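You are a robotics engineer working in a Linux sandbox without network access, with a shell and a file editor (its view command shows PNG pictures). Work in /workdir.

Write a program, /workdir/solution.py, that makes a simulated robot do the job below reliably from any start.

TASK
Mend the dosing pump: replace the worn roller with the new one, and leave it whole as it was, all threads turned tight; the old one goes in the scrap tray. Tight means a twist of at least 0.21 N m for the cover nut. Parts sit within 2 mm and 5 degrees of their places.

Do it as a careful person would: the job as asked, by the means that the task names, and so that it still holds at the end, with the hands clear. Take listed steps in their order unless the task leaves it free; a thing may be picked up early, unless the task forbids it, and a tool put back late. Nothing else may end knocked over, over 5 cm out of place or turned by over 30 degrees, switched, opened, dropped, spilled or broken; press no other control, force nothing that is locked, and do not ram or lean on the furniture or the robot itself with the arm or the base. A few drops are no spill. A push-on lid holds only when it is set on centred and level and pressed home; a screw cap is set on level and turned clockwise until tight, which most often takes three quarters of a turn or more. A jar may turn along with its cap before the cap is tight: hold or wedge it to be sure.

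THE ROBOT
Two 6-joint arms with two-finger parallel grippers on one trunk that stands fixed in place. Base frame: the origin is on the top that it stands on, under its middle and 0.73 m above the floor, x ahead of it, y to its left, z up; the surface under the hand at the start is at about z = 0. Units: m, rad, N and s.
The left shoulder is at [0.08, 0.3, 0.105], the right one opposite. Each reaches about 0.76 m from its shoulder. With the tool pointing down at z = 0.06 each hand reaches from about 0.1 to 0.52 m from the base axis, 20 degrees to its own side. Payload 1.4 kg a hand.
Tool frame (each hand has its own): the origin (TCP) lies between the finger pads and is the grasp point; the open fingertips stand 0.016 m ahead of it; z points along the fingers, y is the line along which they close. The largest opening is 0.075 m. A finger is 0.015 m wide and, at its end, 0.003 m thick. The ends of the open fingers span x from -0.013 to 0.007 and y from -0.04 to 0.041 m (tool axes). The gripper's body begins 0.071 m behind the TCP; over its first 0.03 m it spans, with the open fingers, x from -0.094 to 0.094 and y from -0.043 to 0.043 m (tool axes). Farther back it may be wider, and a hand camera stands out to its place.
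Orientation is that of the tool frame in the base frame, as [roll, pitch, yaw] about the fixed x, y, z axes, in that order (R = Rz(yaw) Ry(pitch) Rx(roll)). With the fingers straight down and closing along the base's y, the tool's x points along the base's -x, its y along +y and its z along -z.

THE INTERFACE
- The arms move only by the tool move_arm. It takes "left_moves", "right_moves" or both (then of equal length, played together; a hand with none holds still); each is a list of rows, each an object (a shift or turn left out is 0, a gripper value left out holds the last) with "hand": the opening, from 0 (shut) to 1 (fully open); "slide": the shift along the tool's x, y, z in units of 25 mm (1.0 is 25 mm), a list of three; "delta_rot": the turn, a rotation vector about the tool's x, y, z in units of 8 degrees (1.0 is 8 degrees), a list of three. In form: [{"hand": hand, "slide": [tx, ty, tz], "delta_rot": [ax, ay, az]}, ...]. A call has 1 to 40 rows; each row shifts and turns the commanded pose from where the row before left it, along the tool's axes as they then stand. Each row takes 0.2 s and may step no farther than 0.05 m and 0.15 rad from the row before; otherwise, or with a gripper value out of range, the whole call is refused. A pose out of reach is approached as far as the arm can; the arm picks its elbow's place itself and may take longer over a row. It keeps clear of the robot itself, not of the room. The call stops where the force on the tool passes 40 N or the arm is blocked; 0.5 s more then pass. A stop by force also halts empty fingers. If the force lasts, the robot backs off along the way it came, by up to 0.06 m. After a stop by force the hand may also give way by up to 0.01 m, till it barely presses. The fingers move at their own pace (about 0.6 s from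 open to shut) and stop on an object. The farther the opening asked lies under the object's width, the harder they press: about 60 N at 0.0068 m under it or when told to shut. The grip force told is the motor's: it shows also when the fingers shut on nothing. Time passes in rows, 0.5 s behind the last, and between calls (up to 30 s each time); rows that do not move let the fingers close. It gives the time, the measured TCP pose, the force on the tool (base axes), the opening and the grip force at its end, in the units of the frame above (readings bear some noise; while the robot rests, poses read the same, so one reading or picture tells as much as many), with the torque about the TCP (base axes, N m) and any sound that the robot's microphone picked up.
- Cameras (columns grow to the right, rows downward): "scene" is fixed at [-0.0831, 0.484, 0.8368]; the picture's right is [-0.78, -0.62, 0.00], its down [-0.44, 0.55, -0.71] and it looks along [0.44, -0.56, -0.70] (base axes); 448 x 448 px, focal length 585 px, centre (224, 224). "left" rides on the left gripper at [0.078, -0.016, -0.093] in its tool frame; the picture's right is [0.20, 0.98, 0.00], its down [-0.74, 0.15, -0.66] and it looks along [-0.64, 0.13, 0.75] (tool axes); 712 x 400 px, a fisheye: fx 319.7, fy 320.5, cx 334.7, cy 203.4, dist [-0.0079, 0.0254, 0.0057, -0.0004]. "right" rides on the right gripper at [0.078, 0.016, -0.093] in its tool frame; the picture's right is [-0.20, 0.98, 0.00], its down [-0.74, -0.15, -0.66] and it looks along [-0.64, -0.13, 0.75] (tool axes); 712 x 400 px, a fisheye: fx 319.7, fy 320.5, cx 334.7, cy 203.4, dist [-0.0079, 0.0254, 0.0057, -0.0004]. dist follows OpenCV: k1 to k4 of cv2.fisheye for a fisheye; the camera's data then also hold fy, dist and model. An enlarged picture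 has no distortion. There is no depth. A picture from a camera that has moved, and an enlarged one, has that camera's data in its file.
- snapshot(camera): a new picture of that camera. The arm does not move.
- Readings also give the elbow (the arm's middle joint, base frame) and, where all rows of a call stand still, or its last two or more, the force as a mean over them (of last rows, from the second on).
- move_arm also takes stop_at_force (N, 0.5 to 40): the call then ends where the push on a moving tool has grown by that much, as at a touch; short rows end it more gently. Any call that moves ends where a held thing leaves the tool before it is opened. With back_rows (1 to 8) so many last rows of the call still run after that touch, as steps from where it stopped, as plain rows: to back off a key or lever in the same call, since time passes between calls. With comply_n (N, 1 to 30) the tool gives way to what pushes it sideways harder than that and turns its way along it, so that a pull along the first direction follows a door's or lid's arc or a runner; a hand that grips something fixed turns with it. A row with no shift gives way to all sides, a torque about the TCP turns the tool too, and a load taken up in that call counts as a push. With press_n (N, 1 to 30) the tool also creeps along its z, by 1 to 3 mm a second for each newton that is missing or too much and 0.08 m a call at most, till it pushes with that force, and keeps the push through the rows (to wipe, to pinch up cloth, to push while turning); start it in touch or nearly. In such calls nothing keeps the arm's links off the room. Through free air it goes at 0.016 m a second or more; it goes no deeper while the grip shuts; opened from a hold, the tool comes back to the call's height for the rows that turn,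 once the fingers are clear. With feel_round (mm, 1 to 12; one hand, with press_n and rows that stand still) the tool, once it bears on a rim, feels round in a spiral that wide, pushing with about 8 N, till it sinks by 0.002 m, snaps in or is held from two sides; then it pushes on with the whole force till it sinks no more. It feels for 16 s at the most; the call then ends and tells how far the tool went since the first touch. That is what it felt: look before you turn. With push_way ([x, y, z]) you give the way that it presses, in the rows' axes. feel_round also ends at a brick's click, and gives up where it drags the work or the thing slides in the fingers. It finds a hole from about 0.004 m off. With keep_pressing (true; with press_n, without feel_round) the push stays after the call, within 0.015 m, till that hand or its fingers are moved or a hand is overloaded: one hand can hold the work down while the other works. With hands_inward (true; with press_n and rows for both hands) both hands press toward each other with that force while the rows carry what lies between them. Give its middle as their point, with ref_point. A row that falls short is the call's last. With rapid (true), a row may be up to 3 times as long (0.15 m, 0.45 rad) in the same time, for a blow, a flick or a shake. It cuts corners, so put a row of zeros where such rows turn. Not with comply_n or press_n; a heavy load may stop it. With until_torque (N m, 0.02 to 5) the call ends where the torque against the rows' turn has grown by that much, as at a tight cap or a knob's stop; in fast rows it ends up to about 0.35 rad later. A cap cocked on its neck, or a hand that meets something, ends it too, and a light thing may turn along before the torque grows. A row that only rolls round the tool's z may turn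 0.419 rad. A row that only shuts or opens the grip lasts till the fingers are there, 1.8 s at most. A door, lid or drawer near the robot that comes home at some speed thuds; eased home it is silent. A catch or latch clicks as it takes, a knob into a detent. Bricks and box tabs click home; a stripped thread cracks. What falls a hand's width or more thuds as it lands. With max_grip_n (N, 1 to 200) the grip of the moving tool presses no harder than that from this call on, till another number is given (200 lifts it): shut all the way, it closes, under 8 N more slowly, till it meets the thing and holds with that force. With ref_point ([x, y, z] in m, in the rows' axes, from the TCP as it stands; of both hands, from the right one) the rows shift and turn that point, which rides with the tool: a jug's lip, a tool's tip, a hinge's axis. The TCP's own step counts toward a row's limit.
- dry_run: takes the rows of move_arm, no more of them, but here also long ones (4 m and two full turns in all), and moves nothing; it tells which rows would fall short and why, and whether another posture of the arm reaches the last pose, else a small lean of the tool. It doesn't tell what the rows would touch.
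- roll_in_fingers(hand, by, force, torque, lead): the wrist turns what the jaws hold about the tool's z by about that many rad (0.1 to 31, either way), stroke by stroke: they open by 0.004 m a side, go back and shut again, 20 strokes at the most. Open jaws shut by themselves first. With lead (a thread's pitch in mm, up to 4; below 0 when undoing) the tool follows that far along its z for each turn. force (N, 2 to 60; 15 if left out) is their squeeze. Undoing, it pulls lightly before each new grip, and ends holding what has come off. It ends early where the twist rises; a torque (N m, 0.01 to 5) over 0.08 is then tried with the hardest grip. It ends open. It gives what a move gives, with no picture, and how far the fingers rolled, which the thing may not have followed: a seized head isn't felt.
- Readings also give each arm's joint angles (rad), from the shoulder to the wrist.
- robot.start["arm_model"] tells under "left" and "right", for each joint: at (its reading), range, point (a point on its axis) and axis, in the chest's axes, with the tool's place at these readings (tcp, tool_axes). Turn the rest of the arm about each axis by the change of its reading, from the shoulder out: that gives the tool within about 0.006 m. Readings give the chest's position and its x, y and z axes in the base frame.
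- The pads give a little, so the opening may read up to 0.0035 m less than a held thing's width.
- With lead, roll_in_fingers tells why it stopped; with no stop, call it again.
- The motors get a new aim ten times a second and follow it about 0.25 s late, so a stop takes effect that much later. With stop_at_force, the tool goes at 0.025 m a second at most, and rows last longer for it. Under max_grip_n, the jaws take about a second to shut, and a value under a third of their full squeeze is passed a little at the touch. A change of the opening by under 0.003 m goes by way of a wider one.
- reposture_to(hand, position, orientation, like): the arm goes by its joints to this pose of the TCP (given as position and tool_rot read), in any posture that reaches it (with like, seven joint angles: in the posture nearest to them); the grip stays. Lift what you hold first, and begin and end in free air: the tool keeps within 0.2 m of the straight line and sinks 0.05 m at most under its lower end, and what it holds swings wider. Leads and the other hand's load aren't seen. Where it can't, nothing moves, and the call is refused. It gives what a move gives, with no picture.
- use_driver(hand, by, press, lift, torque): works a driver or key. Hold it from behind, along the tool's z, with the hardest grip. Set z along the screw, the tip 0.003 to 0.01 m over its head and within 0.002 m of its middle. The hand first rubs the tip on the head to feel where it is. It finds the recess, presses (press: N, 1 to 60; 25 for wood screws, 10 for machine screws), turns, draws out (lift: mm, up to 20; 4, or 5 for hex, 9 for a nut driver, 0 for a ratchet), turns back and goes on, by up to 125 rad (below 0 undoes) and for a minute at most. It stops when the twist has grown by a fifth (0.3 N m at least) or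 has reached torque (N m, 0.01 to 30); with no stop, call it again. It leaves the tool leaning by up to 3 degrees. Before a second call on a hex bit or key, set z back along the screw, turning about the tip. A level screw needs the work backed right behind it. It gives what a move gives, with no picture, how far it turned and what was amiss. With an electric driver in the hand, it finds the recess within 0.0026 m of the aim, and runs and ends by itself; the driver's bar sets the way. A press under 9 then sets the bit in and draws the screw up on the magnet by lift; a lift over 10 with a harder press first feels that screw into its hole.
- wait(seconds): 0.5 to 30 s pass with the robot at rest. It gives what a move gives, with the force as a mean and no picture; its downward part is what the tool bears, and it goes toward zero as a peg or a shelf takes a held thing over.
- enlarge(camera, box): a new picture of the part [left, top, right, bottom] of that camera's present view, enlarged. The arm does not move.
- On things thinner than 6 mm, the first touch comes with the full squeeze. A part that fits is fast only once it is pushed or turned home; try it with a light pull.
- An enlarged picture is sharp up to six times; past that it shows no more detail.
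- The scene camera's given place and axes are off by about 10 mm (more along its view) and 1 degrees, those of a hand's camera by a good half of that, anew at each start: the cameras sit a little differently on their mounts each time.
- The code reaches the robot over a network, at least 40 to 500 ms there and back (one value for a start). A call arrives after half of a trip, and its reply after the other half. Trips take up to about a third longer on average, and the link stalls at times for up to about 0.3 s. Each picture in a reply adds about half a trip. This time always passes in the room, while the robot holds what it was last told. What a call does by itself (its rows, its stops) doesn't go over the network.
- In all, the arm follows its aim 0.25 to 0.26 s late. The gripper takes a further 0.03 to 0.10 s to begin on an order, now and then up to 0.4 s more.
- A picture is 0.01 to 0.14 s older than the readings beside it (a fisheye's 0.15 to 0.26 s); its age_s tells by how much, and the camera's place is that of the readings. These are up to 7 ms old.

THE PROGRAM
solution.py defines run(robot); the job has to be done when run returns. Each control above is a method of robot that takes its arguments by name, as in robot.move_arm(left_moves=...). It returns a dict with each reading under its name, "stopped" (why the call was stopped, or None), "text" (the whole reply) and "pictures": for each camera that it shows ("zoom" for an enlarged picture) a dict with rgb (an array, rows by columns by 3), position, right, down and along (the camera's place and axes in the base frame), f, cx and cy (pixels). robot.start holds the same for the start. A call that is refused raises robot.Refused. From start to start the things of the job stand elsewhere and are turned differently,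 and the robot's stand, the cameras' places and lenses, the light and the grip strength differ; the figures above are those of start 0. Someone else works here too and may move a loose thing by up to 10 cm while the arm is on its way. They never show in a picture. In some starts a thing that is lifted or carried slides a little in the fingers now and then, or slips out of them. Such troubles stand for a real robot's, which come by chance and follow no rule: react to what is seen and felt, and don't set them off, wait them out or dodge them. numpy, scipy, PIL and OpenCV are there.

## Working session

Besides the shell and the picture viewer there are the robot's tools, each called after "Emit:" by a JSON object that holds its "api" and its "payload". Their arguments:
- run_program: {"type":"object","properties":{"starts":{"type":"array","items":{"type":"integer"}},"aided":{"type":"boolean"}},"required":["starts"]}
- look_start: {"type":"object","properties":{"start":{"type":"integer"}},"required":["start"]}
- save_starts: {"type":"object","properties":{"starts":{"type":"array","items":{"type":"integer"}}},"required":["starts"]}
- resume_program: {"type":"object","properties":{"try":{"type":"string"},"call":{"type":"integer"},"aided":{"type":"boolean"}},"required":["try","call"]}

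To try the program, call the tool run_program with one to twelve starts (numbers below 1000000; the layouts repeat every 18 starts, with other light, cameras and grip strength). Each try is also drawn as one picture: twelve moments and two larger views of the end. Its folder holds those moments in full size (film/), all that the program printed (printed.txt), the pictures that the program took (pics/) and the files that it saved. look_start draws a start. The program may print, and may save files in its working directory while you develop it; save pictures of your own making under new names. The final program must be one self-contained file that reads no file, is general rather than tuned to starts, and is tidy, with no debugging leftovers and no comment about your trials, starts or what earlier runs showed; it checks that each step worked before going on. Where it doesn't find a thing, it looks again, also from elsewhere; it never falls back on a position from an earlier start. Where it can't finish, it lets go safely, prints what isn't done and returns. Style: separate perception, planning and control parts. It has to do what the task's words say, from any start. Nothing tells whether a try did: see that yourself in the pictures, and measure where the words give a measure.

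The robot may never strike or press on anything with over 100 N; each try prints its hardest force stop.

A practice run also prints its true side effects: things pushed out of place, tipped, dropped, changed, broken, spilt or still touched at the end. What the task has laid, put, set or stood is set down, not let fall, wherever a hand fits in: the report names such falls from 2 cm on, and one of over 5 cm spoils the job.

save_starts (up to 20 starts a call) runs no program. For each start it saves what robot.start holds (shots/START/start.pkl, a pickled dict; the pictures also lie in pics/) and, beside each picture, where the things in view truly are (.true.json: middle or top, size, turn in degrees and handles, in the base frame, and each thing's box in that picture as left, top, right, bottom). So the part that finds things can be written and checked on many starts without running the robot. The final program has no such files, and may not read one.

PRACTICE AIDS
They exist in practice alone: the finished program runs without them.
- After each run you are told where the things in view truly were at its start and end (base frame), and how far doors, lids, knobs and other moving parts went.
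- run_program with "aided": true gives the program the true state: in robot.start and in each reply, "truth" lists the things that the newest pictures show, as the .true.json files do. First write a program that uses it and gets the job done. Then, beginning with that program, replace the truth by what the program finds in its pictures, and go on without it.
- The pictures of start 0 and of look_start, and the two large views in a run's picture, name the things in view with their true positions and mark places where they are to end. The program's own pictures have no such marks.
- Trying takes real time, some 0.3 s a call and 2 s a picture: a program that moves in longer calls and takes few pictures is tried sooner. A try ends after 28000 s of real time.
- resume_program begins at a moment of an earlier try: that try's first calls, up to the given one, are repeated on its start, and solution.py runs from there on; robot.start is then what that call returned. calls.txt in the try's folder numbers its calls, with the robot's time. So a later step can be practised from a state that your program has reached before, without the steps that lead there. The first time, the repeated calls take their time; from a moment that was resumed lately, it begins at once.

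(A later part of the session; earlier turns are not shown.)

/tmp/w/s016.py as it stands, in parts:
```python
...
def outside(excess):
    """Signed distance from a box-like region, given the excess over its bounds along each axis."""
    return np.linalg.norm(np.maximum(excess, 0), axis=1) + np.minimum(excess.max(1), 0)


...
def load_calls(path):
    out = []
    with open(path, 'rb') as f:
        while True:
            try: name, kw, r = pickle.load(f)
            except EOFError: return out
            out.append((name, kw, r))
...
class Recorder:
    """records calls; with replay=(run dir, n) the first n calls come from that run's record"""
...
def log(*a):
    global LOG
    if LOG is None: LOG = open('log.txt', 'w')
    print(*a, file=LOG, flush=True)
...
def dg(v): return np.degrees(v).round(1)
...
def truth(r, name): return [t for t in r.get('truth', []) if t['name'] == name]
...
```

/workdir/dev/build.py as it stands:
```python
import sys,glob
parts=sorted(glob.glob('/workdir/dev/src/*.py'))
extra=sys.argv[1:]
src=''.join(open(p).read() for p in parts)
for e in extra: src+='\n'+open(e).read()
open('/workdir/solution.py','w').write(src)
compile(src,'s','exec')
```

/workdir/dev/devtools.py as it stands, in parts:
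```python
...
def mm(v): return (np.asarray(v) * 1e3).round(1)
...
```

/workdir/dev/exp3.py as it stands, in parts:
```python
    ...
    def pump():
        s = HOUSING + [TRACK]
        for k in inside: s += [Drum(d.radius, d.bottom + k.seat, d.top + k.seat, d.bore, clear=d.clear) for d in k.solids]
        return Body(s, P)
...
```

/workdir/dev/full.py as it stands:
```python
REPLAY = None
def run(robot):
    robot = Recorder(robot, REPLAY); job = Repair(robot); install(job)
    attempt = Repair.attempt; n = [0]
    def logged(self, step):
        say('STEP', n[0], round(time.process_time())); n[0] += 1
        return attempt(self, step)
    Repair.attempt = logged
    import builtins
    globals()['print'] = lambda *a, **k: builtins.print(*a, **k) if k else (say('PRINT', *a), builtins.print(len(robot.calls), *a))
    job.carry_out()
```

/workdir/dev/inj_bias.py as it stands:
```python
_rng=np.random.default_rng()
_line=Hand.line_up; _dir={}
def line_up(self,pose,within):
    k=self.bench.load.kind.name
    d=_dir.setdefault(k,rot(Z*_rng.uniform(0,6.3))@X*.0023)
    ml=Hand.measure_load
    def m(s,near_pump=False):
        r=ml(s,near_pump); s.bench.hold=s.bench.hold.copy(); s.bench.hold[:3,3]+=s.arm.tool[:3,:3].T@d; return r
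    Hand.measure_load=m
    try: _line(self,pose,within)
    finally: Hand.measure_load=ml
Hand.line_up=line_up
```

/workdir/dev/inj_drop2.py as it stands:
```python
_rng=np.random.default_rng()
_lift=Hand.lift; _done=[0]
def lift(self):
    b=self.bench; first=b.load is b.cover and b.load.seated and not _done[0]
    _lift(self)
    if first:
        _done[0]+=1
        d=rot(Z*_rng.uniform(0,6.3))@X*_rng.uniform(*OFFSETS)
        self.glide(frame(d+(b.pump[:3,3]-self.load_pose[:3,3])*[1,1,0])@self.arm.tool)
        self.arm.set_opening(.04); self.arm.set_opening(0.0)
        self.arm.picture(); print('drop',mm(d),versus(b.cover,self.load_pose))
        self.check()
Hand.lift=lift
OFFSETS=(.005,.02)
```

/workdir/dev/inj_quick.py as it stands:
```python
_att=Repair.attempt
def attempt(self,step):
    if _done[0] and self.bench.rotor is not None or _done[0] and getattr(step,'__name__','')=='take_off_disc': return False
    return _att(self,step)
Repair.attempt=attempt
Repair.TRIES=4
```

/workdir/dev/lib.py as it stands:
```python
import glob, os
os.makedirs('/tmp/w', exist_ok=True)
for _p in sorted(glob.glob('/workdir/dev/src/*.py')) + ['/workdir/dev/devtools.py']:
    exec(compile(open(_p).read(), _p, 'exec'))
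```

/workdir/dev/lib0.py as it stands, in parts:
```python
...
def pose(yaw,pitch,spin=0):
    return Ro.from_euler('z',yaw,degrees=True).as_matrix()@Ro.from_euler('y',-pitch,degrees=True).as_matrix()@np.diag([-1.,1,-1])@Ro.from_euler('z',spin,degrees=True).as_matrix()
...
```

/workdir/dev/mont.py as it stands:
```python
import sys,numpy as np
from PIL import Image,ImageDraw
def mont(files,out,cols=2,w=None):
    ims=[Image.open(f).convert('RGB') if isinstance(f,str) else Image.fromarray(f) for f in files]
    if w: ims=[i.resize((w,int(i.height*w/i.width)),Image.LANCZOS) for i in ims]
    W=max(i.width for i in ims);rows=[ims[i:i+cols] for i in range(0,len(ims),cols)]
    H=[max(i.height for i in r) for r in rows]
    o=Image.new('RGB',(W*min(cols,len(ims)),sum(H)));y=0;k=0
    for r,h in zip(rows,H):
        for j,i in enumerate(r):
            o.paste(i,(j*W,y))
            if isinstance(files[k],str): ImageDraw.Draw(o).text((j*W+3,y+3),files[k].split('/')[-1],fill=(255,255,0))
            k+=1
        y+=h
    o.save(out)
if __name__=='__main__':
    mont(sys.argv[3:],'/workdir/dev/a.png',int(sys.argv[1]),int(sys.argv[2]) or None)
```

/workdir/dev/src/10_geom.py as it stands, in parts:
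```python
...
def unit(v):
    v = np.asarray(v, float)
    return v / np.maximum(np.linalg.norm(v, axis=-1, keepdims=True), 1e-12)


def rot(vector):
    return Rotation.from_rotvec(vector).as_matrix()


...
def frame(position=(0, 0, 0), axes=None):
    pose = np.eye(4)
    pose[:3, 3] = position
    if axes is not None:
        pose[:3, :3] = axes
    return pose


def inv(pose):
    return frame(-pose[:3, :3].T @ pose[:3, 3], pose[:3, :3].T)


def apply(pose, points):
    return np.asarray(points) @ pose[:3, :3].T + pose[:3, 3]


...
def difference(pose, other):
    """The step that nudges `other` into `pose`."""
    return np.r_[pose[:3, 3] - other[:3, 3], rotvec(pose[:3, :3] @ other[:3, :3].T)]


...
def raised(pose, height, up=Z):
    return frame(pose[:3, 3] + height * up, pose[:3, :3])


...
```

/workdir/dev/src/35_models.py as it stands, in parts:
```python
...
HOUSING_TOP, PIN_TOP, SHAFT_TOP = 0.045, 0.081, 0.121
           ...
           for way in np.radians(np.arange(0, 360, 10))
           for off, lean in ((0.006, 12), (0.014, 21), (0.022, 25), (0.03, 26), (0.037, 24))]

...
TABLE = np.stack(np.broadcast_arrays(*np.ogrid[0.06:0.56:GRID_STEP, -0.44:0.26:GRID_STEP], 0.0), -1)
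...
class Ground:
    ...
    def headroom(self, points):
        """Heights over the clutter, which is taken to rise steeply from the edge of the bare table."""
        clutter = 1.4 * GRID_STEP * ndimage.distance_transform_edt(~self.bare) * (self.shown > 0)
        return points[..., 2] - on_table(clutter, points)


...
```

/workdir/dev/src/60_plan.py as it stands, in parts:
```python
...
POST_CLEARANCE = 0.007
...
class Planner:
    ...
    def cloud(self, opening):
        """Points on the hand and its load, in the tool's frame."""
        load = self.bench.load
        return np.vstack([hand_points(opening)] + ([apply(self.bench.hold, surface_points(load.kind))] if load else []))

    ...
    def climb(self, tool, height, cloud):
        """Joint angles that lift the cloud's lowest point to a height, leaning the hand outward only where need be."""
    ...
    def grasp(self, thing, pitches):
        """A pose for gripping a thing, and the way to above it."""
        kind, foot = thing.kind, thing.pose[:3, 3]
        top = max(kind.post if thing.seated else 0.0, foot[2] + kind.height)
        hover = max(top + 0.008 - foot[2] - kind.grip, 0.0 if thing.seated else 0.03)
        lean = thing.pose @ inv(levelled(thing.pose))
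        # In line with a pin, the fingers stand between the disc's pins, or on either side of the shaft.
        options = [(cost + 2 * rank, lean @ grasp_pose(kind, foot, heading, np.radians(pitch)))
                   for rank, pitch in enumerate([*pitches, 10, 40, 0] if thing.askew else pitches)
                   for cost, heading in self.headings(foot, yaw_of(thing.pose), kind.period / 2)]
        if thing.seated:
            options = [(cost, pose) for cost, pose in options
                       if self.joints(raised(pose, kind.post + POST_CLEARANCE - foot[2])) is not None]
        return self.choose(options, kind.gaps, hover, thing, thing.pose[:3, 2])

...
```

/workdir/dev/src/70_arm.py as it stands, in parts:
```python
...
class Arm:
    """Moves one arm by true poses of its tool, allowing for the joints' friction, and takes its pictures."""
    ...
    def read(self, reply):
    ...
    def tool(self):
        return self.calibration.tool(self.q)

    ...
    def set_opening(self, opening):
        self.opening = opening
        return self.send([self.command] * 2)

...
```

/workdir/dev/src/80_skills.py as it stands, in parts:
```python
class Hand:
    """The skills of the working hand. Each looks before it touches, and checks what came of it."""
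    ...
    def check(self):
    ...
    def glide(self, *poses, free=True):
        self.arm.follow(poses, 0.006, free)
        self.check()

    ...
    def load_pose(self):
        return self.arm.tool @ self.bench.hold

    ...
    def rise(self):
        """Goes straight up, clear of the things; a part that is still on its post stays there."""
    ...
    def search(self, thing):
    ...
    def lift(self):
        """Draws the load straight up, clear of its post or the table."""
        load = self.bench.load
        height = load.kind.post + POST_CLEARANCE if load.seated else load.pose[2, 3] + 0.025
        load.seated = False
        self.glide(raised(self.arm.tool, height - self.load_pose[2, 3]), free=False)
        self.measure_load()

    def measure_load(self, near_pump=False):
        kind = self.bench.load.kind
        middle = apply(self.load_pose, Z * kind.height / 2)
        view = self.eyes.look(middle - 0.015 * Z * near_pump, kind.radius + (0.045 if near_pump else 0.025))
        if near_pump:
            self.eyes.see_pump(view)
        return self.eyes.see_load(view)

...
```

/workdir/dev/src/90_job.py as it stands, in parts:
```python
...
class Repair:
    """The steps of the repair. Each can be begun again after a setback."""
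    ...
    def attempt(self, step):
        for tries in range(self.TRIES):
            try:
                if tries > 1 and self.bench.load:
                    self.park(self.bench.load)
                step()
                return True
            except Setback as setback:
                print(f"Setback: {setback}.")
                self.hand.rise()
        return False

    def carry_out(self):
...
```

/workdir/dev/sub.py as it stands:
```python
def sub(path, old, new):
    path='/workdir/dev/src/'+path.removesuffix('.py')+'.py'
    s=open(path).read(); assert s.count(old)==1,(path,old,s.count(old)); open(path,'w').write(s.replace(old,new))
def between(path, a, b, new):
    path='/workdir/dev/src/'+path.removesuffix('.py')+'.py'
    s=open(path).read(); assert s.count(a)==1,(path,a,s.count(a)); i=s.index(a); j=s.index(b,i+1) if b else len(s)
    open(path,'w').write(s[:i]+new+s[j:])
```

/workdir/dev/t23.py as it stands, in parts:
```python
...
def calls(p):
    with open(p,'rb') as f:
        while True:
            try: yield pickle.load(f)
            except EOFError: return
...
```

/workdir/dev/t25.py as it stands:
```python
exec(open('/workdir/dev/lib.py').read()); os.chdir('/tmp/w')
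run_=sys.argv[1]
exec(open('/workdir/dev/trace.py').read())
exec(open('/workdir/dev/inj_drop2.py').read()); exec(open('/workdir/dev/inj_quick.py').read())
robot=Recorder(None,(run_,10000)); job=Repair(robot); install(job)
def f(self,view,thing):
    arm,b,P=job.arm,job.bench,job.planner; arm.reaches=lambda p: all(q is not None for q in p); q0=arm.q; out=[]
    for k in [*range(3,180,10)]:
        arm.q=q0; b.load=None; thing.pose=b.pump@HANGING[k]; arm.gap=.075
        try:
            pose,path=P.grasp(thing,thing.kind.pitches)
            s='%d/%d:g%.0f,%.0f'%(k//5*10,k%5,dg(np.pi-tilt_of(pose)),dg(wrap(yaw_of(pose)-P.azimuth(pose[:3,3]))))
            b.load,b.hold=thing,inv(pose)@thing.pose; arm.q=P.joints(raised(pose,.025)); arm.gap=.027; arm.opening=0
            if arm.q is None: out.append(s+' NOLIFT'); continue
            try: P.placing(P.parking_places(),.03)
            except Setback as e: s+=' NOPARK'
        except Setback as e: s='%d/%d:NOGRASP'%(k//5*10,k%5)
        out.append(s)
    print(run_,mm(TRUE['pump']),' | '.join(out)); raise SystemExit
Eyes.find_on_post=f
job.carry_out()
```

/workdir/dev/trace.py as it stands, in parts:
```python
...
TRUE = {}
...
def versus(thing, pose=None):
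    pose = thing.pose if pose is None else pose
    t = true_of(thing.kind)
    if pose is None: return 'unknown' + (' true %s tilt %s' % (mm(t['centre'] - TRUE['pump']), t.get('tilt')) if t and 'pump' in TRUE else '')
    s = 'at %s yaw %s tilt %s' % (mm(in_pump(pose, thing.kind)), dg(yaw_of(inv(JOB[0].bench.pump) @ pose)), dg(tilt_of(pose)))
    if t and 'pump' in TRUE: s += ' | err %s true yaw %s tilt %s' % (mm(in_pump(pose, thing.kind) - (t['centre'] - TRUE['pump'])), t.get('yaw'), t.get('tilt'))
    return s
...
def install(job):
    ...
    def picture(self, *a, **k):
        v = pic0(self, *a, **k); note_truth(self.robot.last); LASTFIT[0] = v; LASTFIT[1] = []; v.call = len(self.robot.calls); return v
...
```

```bash
cd /workdir/dev; cat > /tmp/e.py <<'E'
from sub import *
sub('80_skills','''        height = load.kind.post + POST_CLEARANCE if load.seated else load.pose[2, 3] + 0.025
        load.seated = False
        self.glide(raised(self.arm.tool, height - self.load_pose[2, 3]), free=False)
        self.measure_load()
''','''        height = load.kind.post + POST_CLEARANCE if load.seated else load.pose[2, 3] + 0.025
        load.seated = False
        self.glide(raised(self.arm.tool, height - self.load_pose[2, 3]), free=False)
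        if load.askew:
            self.rise()
            self.check()
        self.measure_load()
''')
sub('60_plan','[*pitches, 10, 40, 0]','[*pitches, 10, 40, 0, -10, -20]')
sub('35_models','(0.006, 12), (0.014, 21), (0.022, 25)','(0.006, 12), (0.014, 21), (0.013, 29), (0.022, 25)')
E
PYTHONPATH=. python3 /tmp/e.py; python3 - <<'E'
s=open('/workdir/dev/t25.py').read()
s=s.replace("[*range(3,180,10)]","[*range(4,216,12)]").replace("k//5*10,k%5","k//6*10,k%6")
s=s.replace("            try: P.placing","            st=P.climb(arm.tool,SHAFT_TOP+.01,P.cloud(.027))\n            if not st: out.append(s+' NORISE'); continue\n            arm.q=st[-1]; s+='^%.0f'%dg(np.linalg.norm(difference(arm.tool,pose)[3:]))\n            try: P.placing")
open('/workdir/dev/t25.py','w').write(s)
E
(python3 t25.py 026_start50; python3 t25.py 026_start57 ) > /tmp/o1 2>&1 & (python3 t25.py 026_start60; python3 t25.py 026_start61) > /tmp/o2 2>&1; wait; cat /tmp/o1 /tmp/o2 | grep -v "Setback\|Not done\|^drop" | cut -c1-1210 | head -30
```

```text
026_start50 [335. -60.   0.] 0/4:g21,5^10 | 20/4:g19,4^5 | 40/4:g14,4^5 | 60/4:g16,4^5 | 80/4:g17,3^10 | 100/4:g23,2^10 | 120/4:g28,-0^5 | 140/4:g34,-2^0 | 160/4:g39,-4^0 | 180/4:g42,-3^0 | 200/4:g45,-1^0 | 220/4:g43,-38^0 | 240/4:g46,35^0 | 260/4:g44,11^0 | 280/4:g41,12^0 | 300/4:g36,12^0 | 320/4:g31,9^5 | 340/4:g27,6^10
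026_start57 [ 335. -110.    0.] 0/4:g14,-5^10 | 20/4:g15,-6^5 | 40/4:g15,-6^5 | 60/4:g14,-6^10 | 80/4:g15,7^10 | 100/4:g22,6^10 | 120/4:g28,4^0 | 140/4:g34,2^0 | 160/4:g39,0^0 | 180/4:g46,-41^0 | 200/4:g36,-9^0 | 220/4:g25,-114^0 | 240/4:g40,84^0 | 260/4:g45,31^0 | 280/4:g38,2^0 | 300/4:g36,17^0 | 320/4:g26,-2^5 | 340/4:g21,-4^10
026_start60 [ 335. -160.    0.] 0/4:g14,4^10 | 20/4:g6,4^10 | 40/4:g6,4^10 | 60/4:g14,3^10 | 80/4:g21,2^10 | 100/4:g26,-0^5 | 120/4:g32,-3^0 | 140/4:g38,-5^0 | 160/4:g42,-4^0 | 180/4:g42,-72^0 | 200/4:g42,-86^0 | 220/4:g26,7^0 | 240/4:g44,66^0 | 260/4:g42,13^0 | 280/4:g38,13^0 | 300/4:g32,11^0 | 320/4:g26,8^10 | 340/4:g21,6^10
026_start61 [ 285. -110.    0.] 0/4:g19,6^10 | 20/4:g12,5^10 | 40/4:g6,-9^10 | 60/4:g8,4^10 | 80/4:g15,4^10 | 100/4:g22,2^10 | 120/4:g28,-0^5 | 140/4:g34,-3^0 | 160/4:g39,-4^0 | 180/4:g44,-73^0 | 200/4:g26,-0^0 | 220/4:g26,4^0 | 240/4:g26,-5^0 | 260/4:g45,68^0 | 280/4:g41,15^0 | 300/4:g36,14^0 | 320/4:g31,12^5 | 340/4:g25,9^10
```

```bash
cd /workdir/dev; cat > /tmp/e.py <<'E'
from sub import *
sub('90_job','''            except Setback as setback:
''','''            except (Setback, self.arm.robot.Refused, np.linalg.LinAlgError) as setback:
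''')
E
PYTHONPATH=. python3 /tmp/e.py; cat > inj_drop3.py <<'E'
_rng3=np.random.default_rng()
_lu=Hand.line_up; _done3=[0]
def line_up3(self,pose,within):
    b=self.bench
    if b.load is b.cover and not _done3[0]:
        _done3[0]+=1
        d=rot(Z*_rng3.uniform(3.3,4.4) if _rng3.random()<.6 else Z*_rng3.uniform(0,6.3))@X*_rng3.uniform(.012,.02)
        self.glide(frame(d+(b.pump[:3,3]-self.load_pose[:3,3])*[1,1,0])@self.arm.tool)
        self.arm.set_opening(.04); self.arm.set_opening(0.0)
        self.arm.picture(); print('drop',mm(d),versus(b.cover,self.load_pose))
        self.check()
    _lu(self,pose,within)
Hand.line_up=line_up3
E
python3 build.py devtools.py trace.py inj_bias.py inj_drop3.py full.py
```

```text
(no output)
```

Emit:
{"api": "run_program", "payload": {"starts": [62,63,56,58], "aided": true}}

```text
start 62: the program ran to its end; ended at 1508 s after 1183 calls; force stops 0; side effects: none; picture: runs/029_start62/film.png
truly, at the start (base frame, m): roller middle [0.16, -0.033, 0.012], turned 40.0 degrees; roller middle [0.345, -0.077, 0.061], turned -90.0 degrees; rotor disc middle [0.335, -0.06, 0.082], turned -90.0 degrees; pump cover middle [0.335, -0.06, 0.077], turned -90.0 degrees; cover nut middle [0.335, -0.06, 0.117], turned -90.0 degrees; worn roller middle [0.315, -0.06, 0.061], turned -90.0 degrees; scrap top [0.25, 0.159, 0.004], turned 68.0 degrees; waste cup middle [0.465, 0.27, 0.028], turned -90.0 degrees; assay plate middle [0.355, 0.265, 0.009], turned -90.0 degrees; dye vial middle [0.468, 0.34, 0.031], turned -90.0 degrees; plate cover middle [0.365, 0.352, 0.011], turned -90.0 degrees; swing arm middle [0.405, 0.45, 0.12], turned to 0.0 degrees (shut 0.0, open 90.0); plate gripper middle [0.235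, 0.335, 0.062], turned 90.0 degrees; scrap tray middle [0.25, 0.159, 0.014], turned 68.0 degrees; pump leaflet middle [0.519, -0.04, 0.133], turned -94.0 degrees; deck leaflet middle [0.594, 0.582, 0.133], turned -90.0 degrees
truly, at the end (base frame, m): roller middle [0.315, -0.06, 0.061], turned -20.0 degrees; roller middle [0.345, -0.077, 0.061], turned -90.0 degrees; roller middle [0.345, -0.043, 0.061], turned -90.0 degrees; rotor disc middle [0.334, -0.06, 0.082], turned -90.0 degrees; pump cover middle [0.335, -0.06, 0.077], turned -92.0 degrees; cover nut middle [0.335, -0.06, 0.117], turned -69.0 degrees; worn roller middle [0.268, 0.136, 0.016], turned 6.0 degrees; scrap top [0.25, 0.159, 0.004], turned 68.0 degrees; waste cup middle [0.465, 0.27, 0.028], turned -90.0 degrees; dye vial middle [0.468, 0.34, 0.031], turned -90.0 degrees; assay plate middle [0.355, 0.265, 0.009], turned -90.0 degrees; plate cover middle [0.365, 0.352, 0.011], turned -90.0 degrees; swing arm middle [0.405, 0.45, 0.12], turned to 0.0 degrees (shut 0.0, open 90.0); plate gripper middle [0.235, 0.335, 0.062], turned 90.0 degrees; scrap tray middle [0.25, 0.159, 0.014], turned 68.0 degrees; deck leaflet middle [0.594, 0.582, 0.133], turned -90.0 degrees
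truly, parts that move: swing arm turns from 0 (shut) to 90 (open) degrees: 0 at the start, 0 to 0 on the way, 0 at the end
282 Setback: the new roller does not go on.
332 Setback: the new roller does not go on.
395 Setback: the new roller does not go on.
537 Setback: the rotor disc does not go on.
606 Setback: the rotor disc does not go on.
684 drop [-15.1  -4.6   0. ] at [-14.4  -5.1 155.8] yaw 0.1 tilt 1.4 | err [ 5.6  2.9 62.8] true yaw -92.0 tilt 26
686 Setback: the cover slipped out of the fingers.
767 Setback: the cover does not go on.
856 Setback: the cover does not go on.
1181 The cover nut is down and held a twist of 0.47 N m.
1183 The pump is mended.

start 63: the program ran to its end; ended at 1286 s after 740 calls; force stops 0; side effects: none; picture: runs/029_start63/film.png
truly, at the start (base frame, m): roller middle [0.22, 0.081, 0.012], turned 32.0 degrees; roller middle [0.345, -0.077, 0.061], turned -90.0 degrees; rotor disc middle [0.335, -0.06, 0.082], turned -90.0 degrees; pump cover middle [0.335, -0.06, 0.077], turned -90.0 degrees; cover nut middle [0.335, -0.06, 0.117], turned -90.0 degrees; worn roller middle [0.315, -0.06, 0.061], turned -90.0 degrees; scrap top [0.329, 0.12, 0.004], turned -86.0 degrees; waste cup middle [0.465, 0.27, 0.028], turned -90.0 degrees; assay plate middle [0.355, 0.265, 0.009], turned -90.0 degrees; dye vial middle [0.468, 0.34, 0.031], turned -90.0 degrees; plate cover middle [0.365, 0.352, 0.011], turned -90.0 degrees; swing arm middle [0.405, 0.45, 0.12], turned to 0.0 degrees (shut 0.0, open 90.0); plate gripper middle [0.235, 0.335, 0.062], turned 90.0 degrees; scrap tray middle [0.329, 0.12, 0.014], turned -86.0 degrees; pump leaflet middle [0.515, 0.011, 0.133], turned -90.0 degrees; deck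 leaflet middle [0.594, 0.582, 0.133], turned -90.0 degrees
truly, at the end (base frame, m): roller middle [0.315, -0.06, 0.061], turned -44.0 degrees; roller middle [0.345, -0.077, 0.061], turned -90.0 degrees; rotor disc middle [0.335, -0.06, 0.082], turned -90.0 degrees; pump cover middle [0.336, -0.06, 0.077], turned -130.0 degrees; cover nut middle [0.335, -0.06, 0.117], turned -149.0 degrees; worn roller middle [0.332, 0.124, 0.016], turned -25.0 degrees; scrap top [0.329, 0.12, 0.004], turned -86.0 degrees; waste cup middle [0.465, 0.27, 0.028], turned -90.0 degrees; assay plate middle [0.355, 0.265, 0.009], turned -90.0 degrees; dye vial middle [0.468, 0.34, 0.031], turned -90.0 degrees; plate cover middle [0.365, 0.352, 0.011], turned -90.0 degrees; swing arm middle [0.405, 0.45, 0.12], turned to 0.0 degrees (shut 0.0, open 90.0); plate gripper middle [0.235, 0.335, 0.062], turned 90.0 degrees; scrap tray middle [0.329, 0.12, 0.014], turned -86.0 degrees; pump leaflet middle [0.516, 0.013, 0.133], turned -90.0 degrees; deck leaflet middle [0.594, 0.582, 0.133], turned -90.0 degrees
truly, parts that move: swing arm turns from 0 (shut) to 90 (open) degrees: 0 at the start, 0 to 0 on the way, 0 at the end
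319 Setback: the rotor disc does not go on.
384 Setback: the cover is not where it was.
406 drop [16.2  3.5  0. ] at [ 16.8   6.3 154.1] yaw 0.3 tilt 1.2 | err [-8.2  0.3 62.1] true yaw -130.0 tilt 25
408 Setback: the cover slipped out of the fingers.
738 The cover nut is down and held a twist of 0.48 N m.
740 The pump is mended.

start 56: the program ran to its end; ended at 1314 s after 940 calls; force stops 0; side effects: none; picture: runs/029_start56/film.png
truly, at the start (base frame, m): roller middle [0.333, -0.248, 0.012], turned 76.0 degrees; roller middle [0.295, -0.127, 0.061], turned -90.0 degrees; roller middle [0.295, -0.093, 0.061], turned -90.0 degrees; rotor disc middle [0.285, -0.11, 0.082], turned -90.0 degrees; pump cover middle [0.285, -0.11, 0.077], turned -90.0 degrees; cover nut middle [0.285, -0.11, 0.117], turned -90.0 degrees; worn roller middle [0.265, -0.11, 0.061], turned -90.0 degrees; scrap top [0.286, 0.081, 0.004], turned -124.0 degrees; dye vial middle [0.418, 0.29, 0.031], turned -90.0 degrees; swing arm middle [0.355, 0.4, 0.12], turned to 0.0 degrees (shut 0.0, open 90.0); waste cup middle [0.415, 0.22, 0.028], turned -90.0 degrees; plate cover middle [0.315, 0.302, 0.011], turned -90.0 degrees; assay plate middle [0.305, 0.215, 0.009], turned -90.0 degrees; plate gripper middle [0.185, 0.285, 0.062], turned 90.0 degrees; pump leaflet middle [0.509, -0.088, 0.133], turned -86.0 degrees; scrap tray middle [0.286, 0.081, 0.014], turned -124.0 degrees
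truly, at the end (base frame, m): roller middle [0.265, -0.11, 0.061], turned 67.0 degrees; roller middle [0.295, -0.127, 0.061], turned -90.0 degrees; roller middle [0.295, -0.093, 0.061], turned -90.0 degrees; rotor disc middle [0.285, -0.11, 0.082], turned -90.0 degrees; pump cover middle [0.285, -0.111, 0.077], turned -84.0 degrees; cover nut middle [0.285, -0.11, 0.117], turned 143.0 degrees; worn roller middle [0.28, 0.072, 0.016], turned -33.0 degrees; scrap top [0.286, 0.081, 0.004], turned -124.0 degrees; dye vial middle [0.418, 0.29, 0.031], turned -90.0 degrees; swing arm middle [0.355, 0.4, 0.12], turned to 0.0 degrees (shut 0.0, open 90.0); waste cup middle [0.415, 0.22, 0.028], turned -90.0 degrees; plate cover middle [0.315, 0.302, 0.011], turned -90.0 degrees; assay plate middle [0.305, 0.215, 0.009], turned -90.0 degrees; plate gripper middle [0.185, 0.285, 0.062], turned 90.0 degrees; scrap tray middle [0.286, 0.081, 0.014], turned -124.0 degrees; deck leaflet middle [0.544, 0.532, 0.133], turned -90.0 degrees
truly, parts that move: swing arm turns from 0 (shut) to 90 (open) degrees: 0 at the start, 0 to 0 on the way, 0 at the end
204 Setback: the new roller does not go on.
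249 Setback: the new roller does not go on.
317 Setback: the new roller does not go on.
447 drop [-11.3 -10.6   0. ] at [-10.3  -7.7 162.2] yaw 0.2 tilt 0.6 | err [ 5.7  9.3 69.2] true yaw -80.0 tilt 26
449 Setback: the cover slipped out of the fingers.
462 Setback: there is no clear way for the hand.
564 Setback: the cover nut does not go on.
605 Setback: the cover nut does not go on.
675 Setback: the cover nut does not go on.
938 The cover nut is down and held a twist of 0.55 N m.
940 The pump is mended.

start 58: the program ran to its end; ended at 929 s after 595 calls; force stops 0; side effects: none; picture: runs/029_start58/film.png
truly, at the start (base frame, m): roller middle [0.252, 0.011, 0.012], turned 112.0 degrees; roller middle [0.295, -0.127, 0.061], turned -90.0 degrees; roller middle [0.295, -0.093, 0.061], turned -90.0 degrees; rotor disc middle [0.285, -0.11, 0.082], turned -90.0 degrees; pump cover middle [0.285, -0.11, 0.077], turned -90.0 degrees; cover nut middle [0.285, -0.11, 0.117], turned -90.0 degrees; worn roller middle [0.265, -0.11, 0.061], turned -90.0 degrees; scrap top [0.156, 0.094, 0.004], turned 108.0 degrees; dye vial middle [0.418, 0.29, 0.031], turned -90.0 degrees; swing arm middle [0.355, 0.4, 0.12], turned to 0.0 degrees (shut 0.0, open 90.0); waste cup middle [0.415, 0.22, 0.028], turned -90.0 degrees; plate cover middle [0.315, 0.302, 0.011], turned -90.0 degrees; assay plate middle [0.305, 0.215, 0.009], turned -90.0 degrees; plate gripper middle [0.185, 0.285, 0.062], turned 90.0 degrees; pump leaflet middle [0.508, -0.073, 0.133], turned -79.0 degrees; deck leaflet middle [0.544, 0.532, 0.133], turned -90.0 degrees
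truly, at the end (base frame, m): roller middle [0.265, -0.11, 0.061], turned 51.0 degrees; roller middle [0.295, -0.127, 0.061], turned -98.0 degrees; roller middle [0.295, -0.092, 0.061], turned -90.0 degrees; rotor disc middle [0.285, -0.11, 0.082], turned -90.0 degrees; pump cover middle [0.285, -0.11, 0.077], turned -95.0 degrees; cover nut middle [0.285, -0.11, 0.117], turned 149.0 degrees; worn roller middle [0.163, 0.098, 0.016], turned -11.0 degrees; scrap top [0.156, 0.094, 0.004], turned 108.0 degrees; dye vial middle [0.418, 0.29, 0.031], turned -90.0 degrees; swing arm middle [0.355, 0.4, 0.12], turned to 0.0 degrees (shut 0.0, open 90.0); waste cup middle [0.415, 0.22, 0.028], turned -90.0 degrees; plate cover middle [0.315, 0.302, 0.011], turned -90.0 degrees; assay plate middle [0.305, 0.215, 0.009], turned -90.0 degrees; plate gripper middle [0.185, 0.285, 0.062], turned 90.0 degrees; deck leaflet middle [0.544, 0.532, 0.133], turned -90.0 degrees; pump leaflet middle [0.508, -0.073, 0.133], turned -79.0 degrees
truly, parts that move: swing arm turns from 0 (shut) to 90 (open) degrees: 0 at the start, 0 to 0 on the way, 0 at the end
204 Setback: the new roller does not go on.
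315 drop [  9.7 -10.6   0. ] at [ 11.1  -9.4 156.7] yaw 0.6 tilt 0.6 | err [ 1.1  7.6 62.7] true yaw -100.0 tilt 27
317 Setback: the cover slipped out of the fingers.
593 The cover nut is down and held a twist of 0.63 N m.
595 The pump is mended.
```

```bash
cd /workdir/dev; grep "press z" ../runs/029_start56/log.txt | cut -c1-230 | sed 's/ T \[[^]]*\]//; s/gap [0-9.]* at \[[^]]*\]//' | sed -n 6,24p; python3 - <<'E'
exec(open('/workdir/dev/lib.py').read())
C=load_calls('/workdir/runs/029_start63/calls.pkl'); last=None
for n,(name,kw,r) in enumerate(C):
    for t in r.get('truth',[]):
        if t['name']=='pump leaflet':
            if last is None or t['centre']!=last[1]: print(last and last[0],n,t['centre'],t.get('yaw'))
            last=(n,t['centre'])
E
```

```text
 179   press z 81.0 depth 8.0 -> -0.5 off [1.2 2. ] F [3.4, 1.5, 10.7]  yaw -15.0 tilt 0.5 | err [-1.8 -0.1 -0.5] true yaw 65.0 tilt 1
 182   press z 81.0 depth 8.0 -> -0.4 off [2.7 1.8] F [1.9, 1.7, 4.9]  yaw -14.9 tilt 1.5 | err [-2.6 -0.6 -0.4] true yaw 65.0 tilt 2
 186   press z 81.0 depth 8.0 -> -0.3 off [0.2 1.1] F [1.8, 1.8, 8.5]  yaw -15.2 tilt 0.7 | err [-2.6  0.1 -0.3] true yaw 65.0 tilt 1
 191   press z 81.0 depth 8.0 -> -0.3 off [0.9 0.9] F [2.3, 2.5, 8.0]  yaw -15.0 tilt 0.6 | err [-2.2  0.3 -0.3] true yaw 65.0 tilt 1
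 196   press z 81.0 depth 8.0 -> -0.9 off [-0.7 -0.4] F [1.6, 1.7, 9.4]  yaw -15.0 tilt 0.1 | err [-2.6  0.2 -0.9] true yaw 65.0 tilt 0
 199   press z 81.0 depth 8.0 -> -0.4 off [0.3 0.9] F [2.8, 0.7, 8.8]  yaw -15.2 tilt 0.6 | err [-2.5 -0.6 -0.4] true yaw 65.0 tilt 1
 204   press z 81.0 depth 8.0 -> -0.5 off [-0.  -0.7] F [3.5, 2.9, 9.8]  yaw -15.2 tilt 0.1 | err [-2.2 -0.3 -0.5] true yaw 65.0 tilt 0
 212   press z 81.0 depth 8.0 -> 0.0 off [0.4 0.1] F [2.7, 3.0, 9.1]  yaw -15.1 tilt 0.9 | err [-1.7  0.  -0. ] true yaw 65.0 tilt 1
 217   press z 81.0 depth 8.0 -> -0.4 off [0.7 1.6] F [1.1, 1.0, 9.3]  yaw -15.0 tilt 0.8 | err [-2.3 -0.5 -0.4] true yaw 66.0 tilt 1
 223   press z 81.0 depth 8.0 -> -0.5 off [1.2 0.7] F [3.2, 2.3, 10.5]  yaw -15.2 tilt 0.3 | err [-2.  -0.5 -0.5] true yaw 66.0 tilt 1
 227   press z 81.0 depth 8.0 -> -0.4 off [1.3 1.9] F [3.1, 2.4, 6.7]  yaw -15.0 tilt 0.8 | err [-1.6 -0.1 -0.4] true yaw 66.0 tilt 1
 235   press z 81.0 depth 8.0 -> -0.4 off [1.4 0.4] F [2.9, 2.7, 10.3]  yaw -15.1 tilt 0.4 | err [-2.7 -0.2 -0.4] true yaw 66.0 tilt 1
 240   press z 81.0 depth 8.0 -> -0.6 off [-0.8 -0.8] F [1.5, 1.7, 9.4]  yaw -15.1 tilt 0.2 | err [-1.8 -0.2 -0.6] true yaw 66.0 tilt 1
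 244   press z 81.0 depth 8.0 -> -0.1 off [0.8 1.6] F [1.7, 1.9, 9.6]  yaw -15.0 tilt 0.8 | err [-2.  -0.9 -0.1] true yaw 66.0 tilt 1
 249   press z 81.0 depth 8.0 -> -0.3 off [1.  1.2] F [1.6, 1.4, 8.9]  yaw -15.1 tilt 0.5 | err [-2.2 -0.5 -0.3] true yaw 66.0 tilt 1
 255  press z 0.0 depth 4.0 -> -0.9 off [-0.6  0.7] F [-0.1, 0.9, 5.4]  yaw -12.9 tilt 0.2 | err [-2.2 -1.7 -0.9] true yaw 68.0 tilt 0
 278   press z 81.0 depth 8.0 -> 0.0 off [0.8 1.9] F [1.5, 2.6, 8.8]  yaw -15.0 tilt 0.7 | err [-2.2 -0.3  0. ] true yaw 66.0 tilt 1
 285   press z 81.0 depth 8.0 -> 0.2 off [-0.2 -1.5] F [2.2, 3.2, 9.3]  yaw -15.2 tilt 0.2 | err [-2.2  0.5  0.2] true yaw 66.0 tilt 0
 291   press z 81.0 depth 8.0 -> -0.2 off [0.8 0.4] F [2.5, 0.7, 9.9]  yaw -15.2 tilt 0.7 | err [-2.5  0.2 -0.2] true yaw 66.0 tilt 1
None 0 [0.515, 0.011, 0.133] -90.0
401 402 [0.516, 0.013, 0.133] -90.0
```

```bash
cd /workdir/dev; ./L 029_start63 378 404 200 | grep -v "> "; python3 - <<'E'
import glob,re,collections,numpy as np
S=collections.defaultdict(list); O=collections.defaultdict(list)
for f in sorted(glob.glob('/workdir/runs/02[25]_start*/log.txt')):
    step=0; cur=collections.Counter()
    for l in open(f):
        if 'STEP' in l: step=int(l.split()[2])
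        m=re.search(r'press z ([\d.]+) depth 8.0 -> ([-\d.]+) off \[([^\]]*)\].*err \[([^\]]*)\]',l)
        if m and step>=6 and float(m[1])>40:
            cur[step,float(m[1])]+=1; O[step,float(m[1])].append([float(m[2]),*map(float,m[3].split()),*map(float,m[4].split())])
    for k,v in cur.items(): S[k].append(v)
for k in sorted(S):
    o=np.array(O[k]); ok=o[:,0]<-4
    print(k,dict(collections.Counter(S[k])),'err sd',o[:,3:5].std(0).round(2),'mean',o[:,3:5].mean(0).round(2),'failed off',o[~ok,1:3].round(1).tolist())
E
```

```text
 379  see_seated rotor disc 0.0 score 0.92 n 168 moved [ 0.1  0.6 -0.3] [-0.2  0.1 -0.1]
 379 STEP 8 41
 382  see_again cover True tone 0.68 score 0.90 n 209 moved [ 0.1 -0.8 -0.6] [-0.6 -0.1 -0. ] at [  83.1 -223.1   30.1] yaw -41.9 tilt 0.0 | err [-2.9 -3.1 -1.9] true yaw -132.0 tilt 0
 382  settle miss [-0.4  2.1  0.6] [-0.1  0.3  0.5] head 3.8
 384  see_again cover False tone False score 0.12 n 29 moved [ 4.5 -5.   0.7] [ 0.1  0.1 -0.1] unknown true [ 146. -211.   32.] tilt 0
 384  ! the cover is not where it was
 384 PRINT Setback: the cover is not where it was.
 388  see_pump False no fit
 388  find_on_post cover False no fit unknown true [ 146. -211.   32.] tilt 0
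 388  find cover score 0.83 n 187 moved [-1.7  0.  -0.8] [-0.6 -0.3 -0. ] at [ 142.7 -212.5   31.2] yaw -0.8 tilt 0.0 | err [-3.3 -1.5 -0.8] true yaw -133.0 tilt 0
 391  see_again cover True tone 0.69 score 0.90 n 207 moved [-0.2 -2.  -2. ] [-0.9  0.  -0. ] at [ 142.5 -214.5   29.1] yaw -0.8 tilt 0.0 | err [-3.5 -3.5 -2.9] true yaw -133.0 tilt 0
 392  settle miss [-0.   0.9 -0.8] [ 0.1 -0.  -0.1] head -0.0
 394  see_again cover True tone 0.95 score 0.90 n 205 moved [0.  0.5 0.2] [-0.7 -0.   0. ] at [ 142.5 -214.    29.3] yaw -0.8 tilt 0.0 | err [-3.5 -3.  -2.7] true yaw -133.0 tilt 0
 397  settle miss [-0.1  0.2 -1.4] [ 0.1  0.1 -0.1] head -0.0
 398 shut cover F [-1.5, -0.6, 1.4] T [-0.05  0.03 -0.03] gap 27.0 pitch 19.9
 400  see_load True score 0.78 n 168 moved [ 0.  -0.7 -0.1] [-0.7 -0.   0. ] at [ 141.3 -214.2   50.5] yaw -0.8 tilt 1.0 | err [-2.7 -2.2 -1.5] true yaw -133.0 tilt 1
(6, 81.0) {1: 22, 2: 2} err sd [0.39 0.26] mean [-0.44  0.09] failed off [[0.9, 1.1], [0.8, 0.4]]
(7, 81.0) {1: 24} err sd [0.35 0.47] mean [-0.26  0.04] failed off []
(7, 105.0) {1: 23, 2: 1} err sd [0.34 0.39] mean [-0.19 -0.04] failed off [[1.4, 0.3]]
(7, 121.0) {1: 24} err sd [0.4  0.34] mean [-0.01 -0.16] failed off []
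(8, 57.0) {1: 19, 2: 5} err sd [0.45 0.36] mean [-0.29 -0.07] failed off [[-0.1, -0.1], [1.0, 0.7], [0.8, 1.8], [1.6, 1.1], [1.0, 1.4]]
(8, 72.0) {1: 24} err sd [0.45 0.4 ] mean [-0.22 -0.08] failed off []
(9, 121.0) {2: 5, 1: 14, 3: 4, 8: 1} err sd [0.8 0.6] mean [1.05 0.64] failed off [[0.1, 0.1], [0.5, 0.4], [-0.8, -0.6], [-0.9, -0.2], [-0.4, -0.4], [-0.6, -0.2], [-0.6, -0.8], [-0.9, -0.6], [-0.8, -0.4], [-0.5, -1.1], [-1.3, -0.5], [-0.0, 0.3], [-0.1, 0.1], [-0.2, -0.2], [0.2, -0.3], [0.2, 0.5], [0.5, 0.7], [-0.3, 0.0], [-1.0, -0.9], [-0.9, -1.1]]
```

```bash
cd /workdir/dev; cat > t26.py <<'E'
import glob,re,collections,sys,numpy as np
S=collections.defaultdict(list); O=collections.defaultdict(list)
for f in sorted(glob.glob(f'/workdir/runs/{sys.argv[1]}_start*/log.txt')):
    step=0; cur=collections.Counter()
    for l in open(f):
        if 'STEP' in l: step=int(l.split()[2])
        m=re.search(r'press z ([\d.]+) depth 8.0 -> ([-\d.]+) off \[([^\]]*)\].*err \[([^\]]*)\]',l)
        if m and step>=6 and float(m[1])>40:
            cur[step,float(m[1])]+=1; O[step,float(m[1])].append([float(m[2]),*map(float,m[3].split()),*map(float,m[4].split())])
    for k,v in cur.items(): S[k].append(v)
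for k in sorted(S):
    o=np.array(O[k]); ok=o[:,0]<-4
    print(k,dict(collections.Counter(S[k])),'err sd',o[:,3:6].std(0).round(2),'mean',o[:,3:6].mean(0).round(2),'off mean',o[:,1:3].mean(0).round(2),'failed off',o[~ok,1:3].round(1).tolist(),'true',(o[~ok,1:3]-o[~ok,3:5]).round(1).tolist())
E
python3 t26.py 025; python3 - <<'E'
import json,glob
for f in glob.glob('/workdir/shots/9/pics/*scene*.true.json'):
    j=json.load(open(f))
    for t in (j if isinstance(j,list) else j.get('things',j)):
        if 'leaflet' in t['name']: print(t)
E
```

```text
(6, 81.0) {1: 12} err sd [0.36 0.18 0.5 ] mean [-0.18 -0.04 -0.08] off mean [-0.17 -0.02] failed off [] true []
(7, 81.0) {1: 12} err sd [0.21 0.52 0.31] mean [-0.27  0.08 -0.17] off mean [-0.25 -0.28] failed off [] true []
(7, 105.0) {1: 12} err sd [0.29 0.46 0.29] mean [-0.22 -0.06 -0.27] off mean [-0.12 -0.31] failed off [] true []
(7, 121.0) {1: 12} err sd [0.36 0.32 0.26] mean [ 0.06 -0.13 -0.04] off mean [-0.21 -0.23] failed off [] true []
(8, 57.0) {1: 10, 2: 2} err sd [0.35 0.33 0.32] mean [-0.24 -0.05 -0.43] off mean [-0.22 -0.12] failed off [[1.6, 1.1], [1.0, 1.4]] true [[2.3, 1.3], [1.3, 1.3]]
(8, 72.0) {1: 12} err sd [0.26 0.33 0.38] mean [-0.04 -0.04 -0.31] off mean [-0.78 -0.35] failed off [] true []
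(9, 121.0) {1: 11, 2: 1} err sd [0.21 0.2  0.2 ] mean [ 0.   -0.02  0.15] off mean [-0.05 -0.09] failed off [[-0.9, -1.1]] true [[-0.9, -1.0]]
{'name': 'pump leaflet', 'centre': [0.515, 0.011, 0.133], 'size': [0.42, 0.193, 0.265], 'yaw': -90.0, 'tilt': 0, 'foot_top_z': [0.0, 0.265], 'box': [150, 0, 441, 184]}
{'name': 'deck leaflet', 'centre': [0.594, 0.582, 0.133], 'size': [0.42, 0.193, 0.265], 'yaw': -90.0, 'tilt': 0, 'foot_top_z': [0.0, 0.265], 'box': [0, 0, 111, 85]}
```

```bash
cd /workdir/dev; cat > t27.py <<'E'
exec(open('/workdir/dev/lib.py').read()); os.chdir('/tmp/w')
run_=sys.argv[1]
exec(open('/workdir/dev/trace.py').read())
overlay=lambda *a,**k:None
if run_.startswith('029'): exec(open('/workdir/dev/inj_bias.py').read()); exec(open('/workdir/dev/inj_drop3.py').read())
robot=Recorder(None,(run_,10000)); job=Repair(robot); install(job)
LF=truth(robot.start,'pump leaflet')[0]
def leaf(p):
    b=job.bench; p=apply(inv(b.pump),p)+TRUE['pump']
    l=(p-LF['centre'])@rot(Z*np.radians(LF['yaw']+90)); n=unit([-.265,0,.193]); 
    return outside(np.c_[np.abs(l@n+.0)-.002,np.abs(l[:,1])-.21,np.abs(l@np.array([n[2],0,-n[0]]))-.164])
mv=Arm.move; out=[]
def move(self,path,free=True):
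    b=job.bench
    if b.pump is not None and len(path)>3:
        c=job.planner.cloud(self.gap); P=np.array([apply(self.calibration.tool(q),c) for q in path])
        d=leaf(P.reshape(-1,3)).reshape(P.shape[:2]).min(1); h=b.ground.headroom(P).min(1)
        if d.min()<.03 or (h.min()<0 and h.min()<min(h[0],h[-1])-.002): out.append('%d %s d%.0f(%.0f,%.0f) h%.0f(%.0f,%.0f)'%(len(robot.calls),b.load.kind.name if b.load else '-',d.min()*1e3,d[0]*1e3,d[-1]*1e3,h.min()*1e3,h[0]*1e3,h[-1]*1e3))
    return mv(self,path,free)
Arm.move=move
import builtins
try: job.carry_out()
except (SystemExit,AssertionError) as e: print('ended',e)
print('RES',run_,LF['centre'][:2],' | '.join(out[:14]))
g=job.bench.ground; cl=-g.headroom(TABLE)
cv2.imwrite(f'/tmp/w/cl_{run_}.png',np.dstack([np.clip(cl*2000,0,255),60*(g.shown>0),120*g.bare]).astype(np.uint8)[::-1,::-1])
E
(for r in 029_start63 025_start50 025_start51 025_start53 025_start55 025_start57; do python3 t27.py $r; done) > /tmp/o1 2>&1 & (for r in 025_start59 025_start56 025_start58 025_start60 025_start61 025_start54; do python3 t27.py $r; done) > /tmp/o2 2>&1; wait; cat /tmp/o1 /tmp/o2 | grep "RES\|ended\|Error" | cut -c1-700; python3 mont.py 4 350 /tmp/w/cl_*.png
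```

```text
ended ('replay differs', 204, 'enlarge', 'move_arm')
RES 029_start63 [0.515, 0.011] 
The pump is mended.
RES 025_start50 [0.561, -0.203] 
The pump is mended.
RES 025_start51 [0.565, -0.007] 132 rotor disc d26(37,26) h8(25,8) | 136 - d24(24,41) h13(13,41) | 194 - d20(38,20) h7(36,7) | 197 rotor disc d24(24,36) h4(4,24)
The pump is mended.
RES 025_start53 [0.568, -0.009] 207 - d23(34,23) h3(25,3) | 215 new roller d25(25,36) h-4(-4,16)
The pump is mended.
RES 025_start55 [0.556, 0.017] 221 - d19(41,19) h11(48,11) | 227 new roller d22(22,34) h5(5,25)
The pump is mended.
RES 025_start57 [0.576, -0.09] 132 rotor disc d29(37,29) h8(24,8) | 190 rotor disc d27(27,35) h3(3,23)
The pump is mended.
RES 025_start59 [0.511, -0.113] 
The pump is mended.
RES 025_start56 [0.509, -0.088] 125 rotor disc d28(156,28) h30(140,30) | 127 rotor disc d15(28,15) h8(28,8) | 131 - d25(25,41) h12(12,40) | 185 - d22(40,22) h7(33,7) | 190 rotor disc d13(13,23) h3(3,23)
The pump is mended.
RES 025_start58 [0.508, -0.073] 128 rotor disc d26(33,26) h8(24,8) | 190 rotor disc d27(27,34) h2(2,22)
The pump is mended.
RES 025_start60 [0.584, -0.232] 171 - d21(39,21) h6(36,6) | 176 new roller d24(24,35) h-4(-4,16)
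The pump is mended.
RES 025_start61 [0.52, -0.202] 
The pump is mended.
RES 025_start54 [0.568, -0.167] 
```

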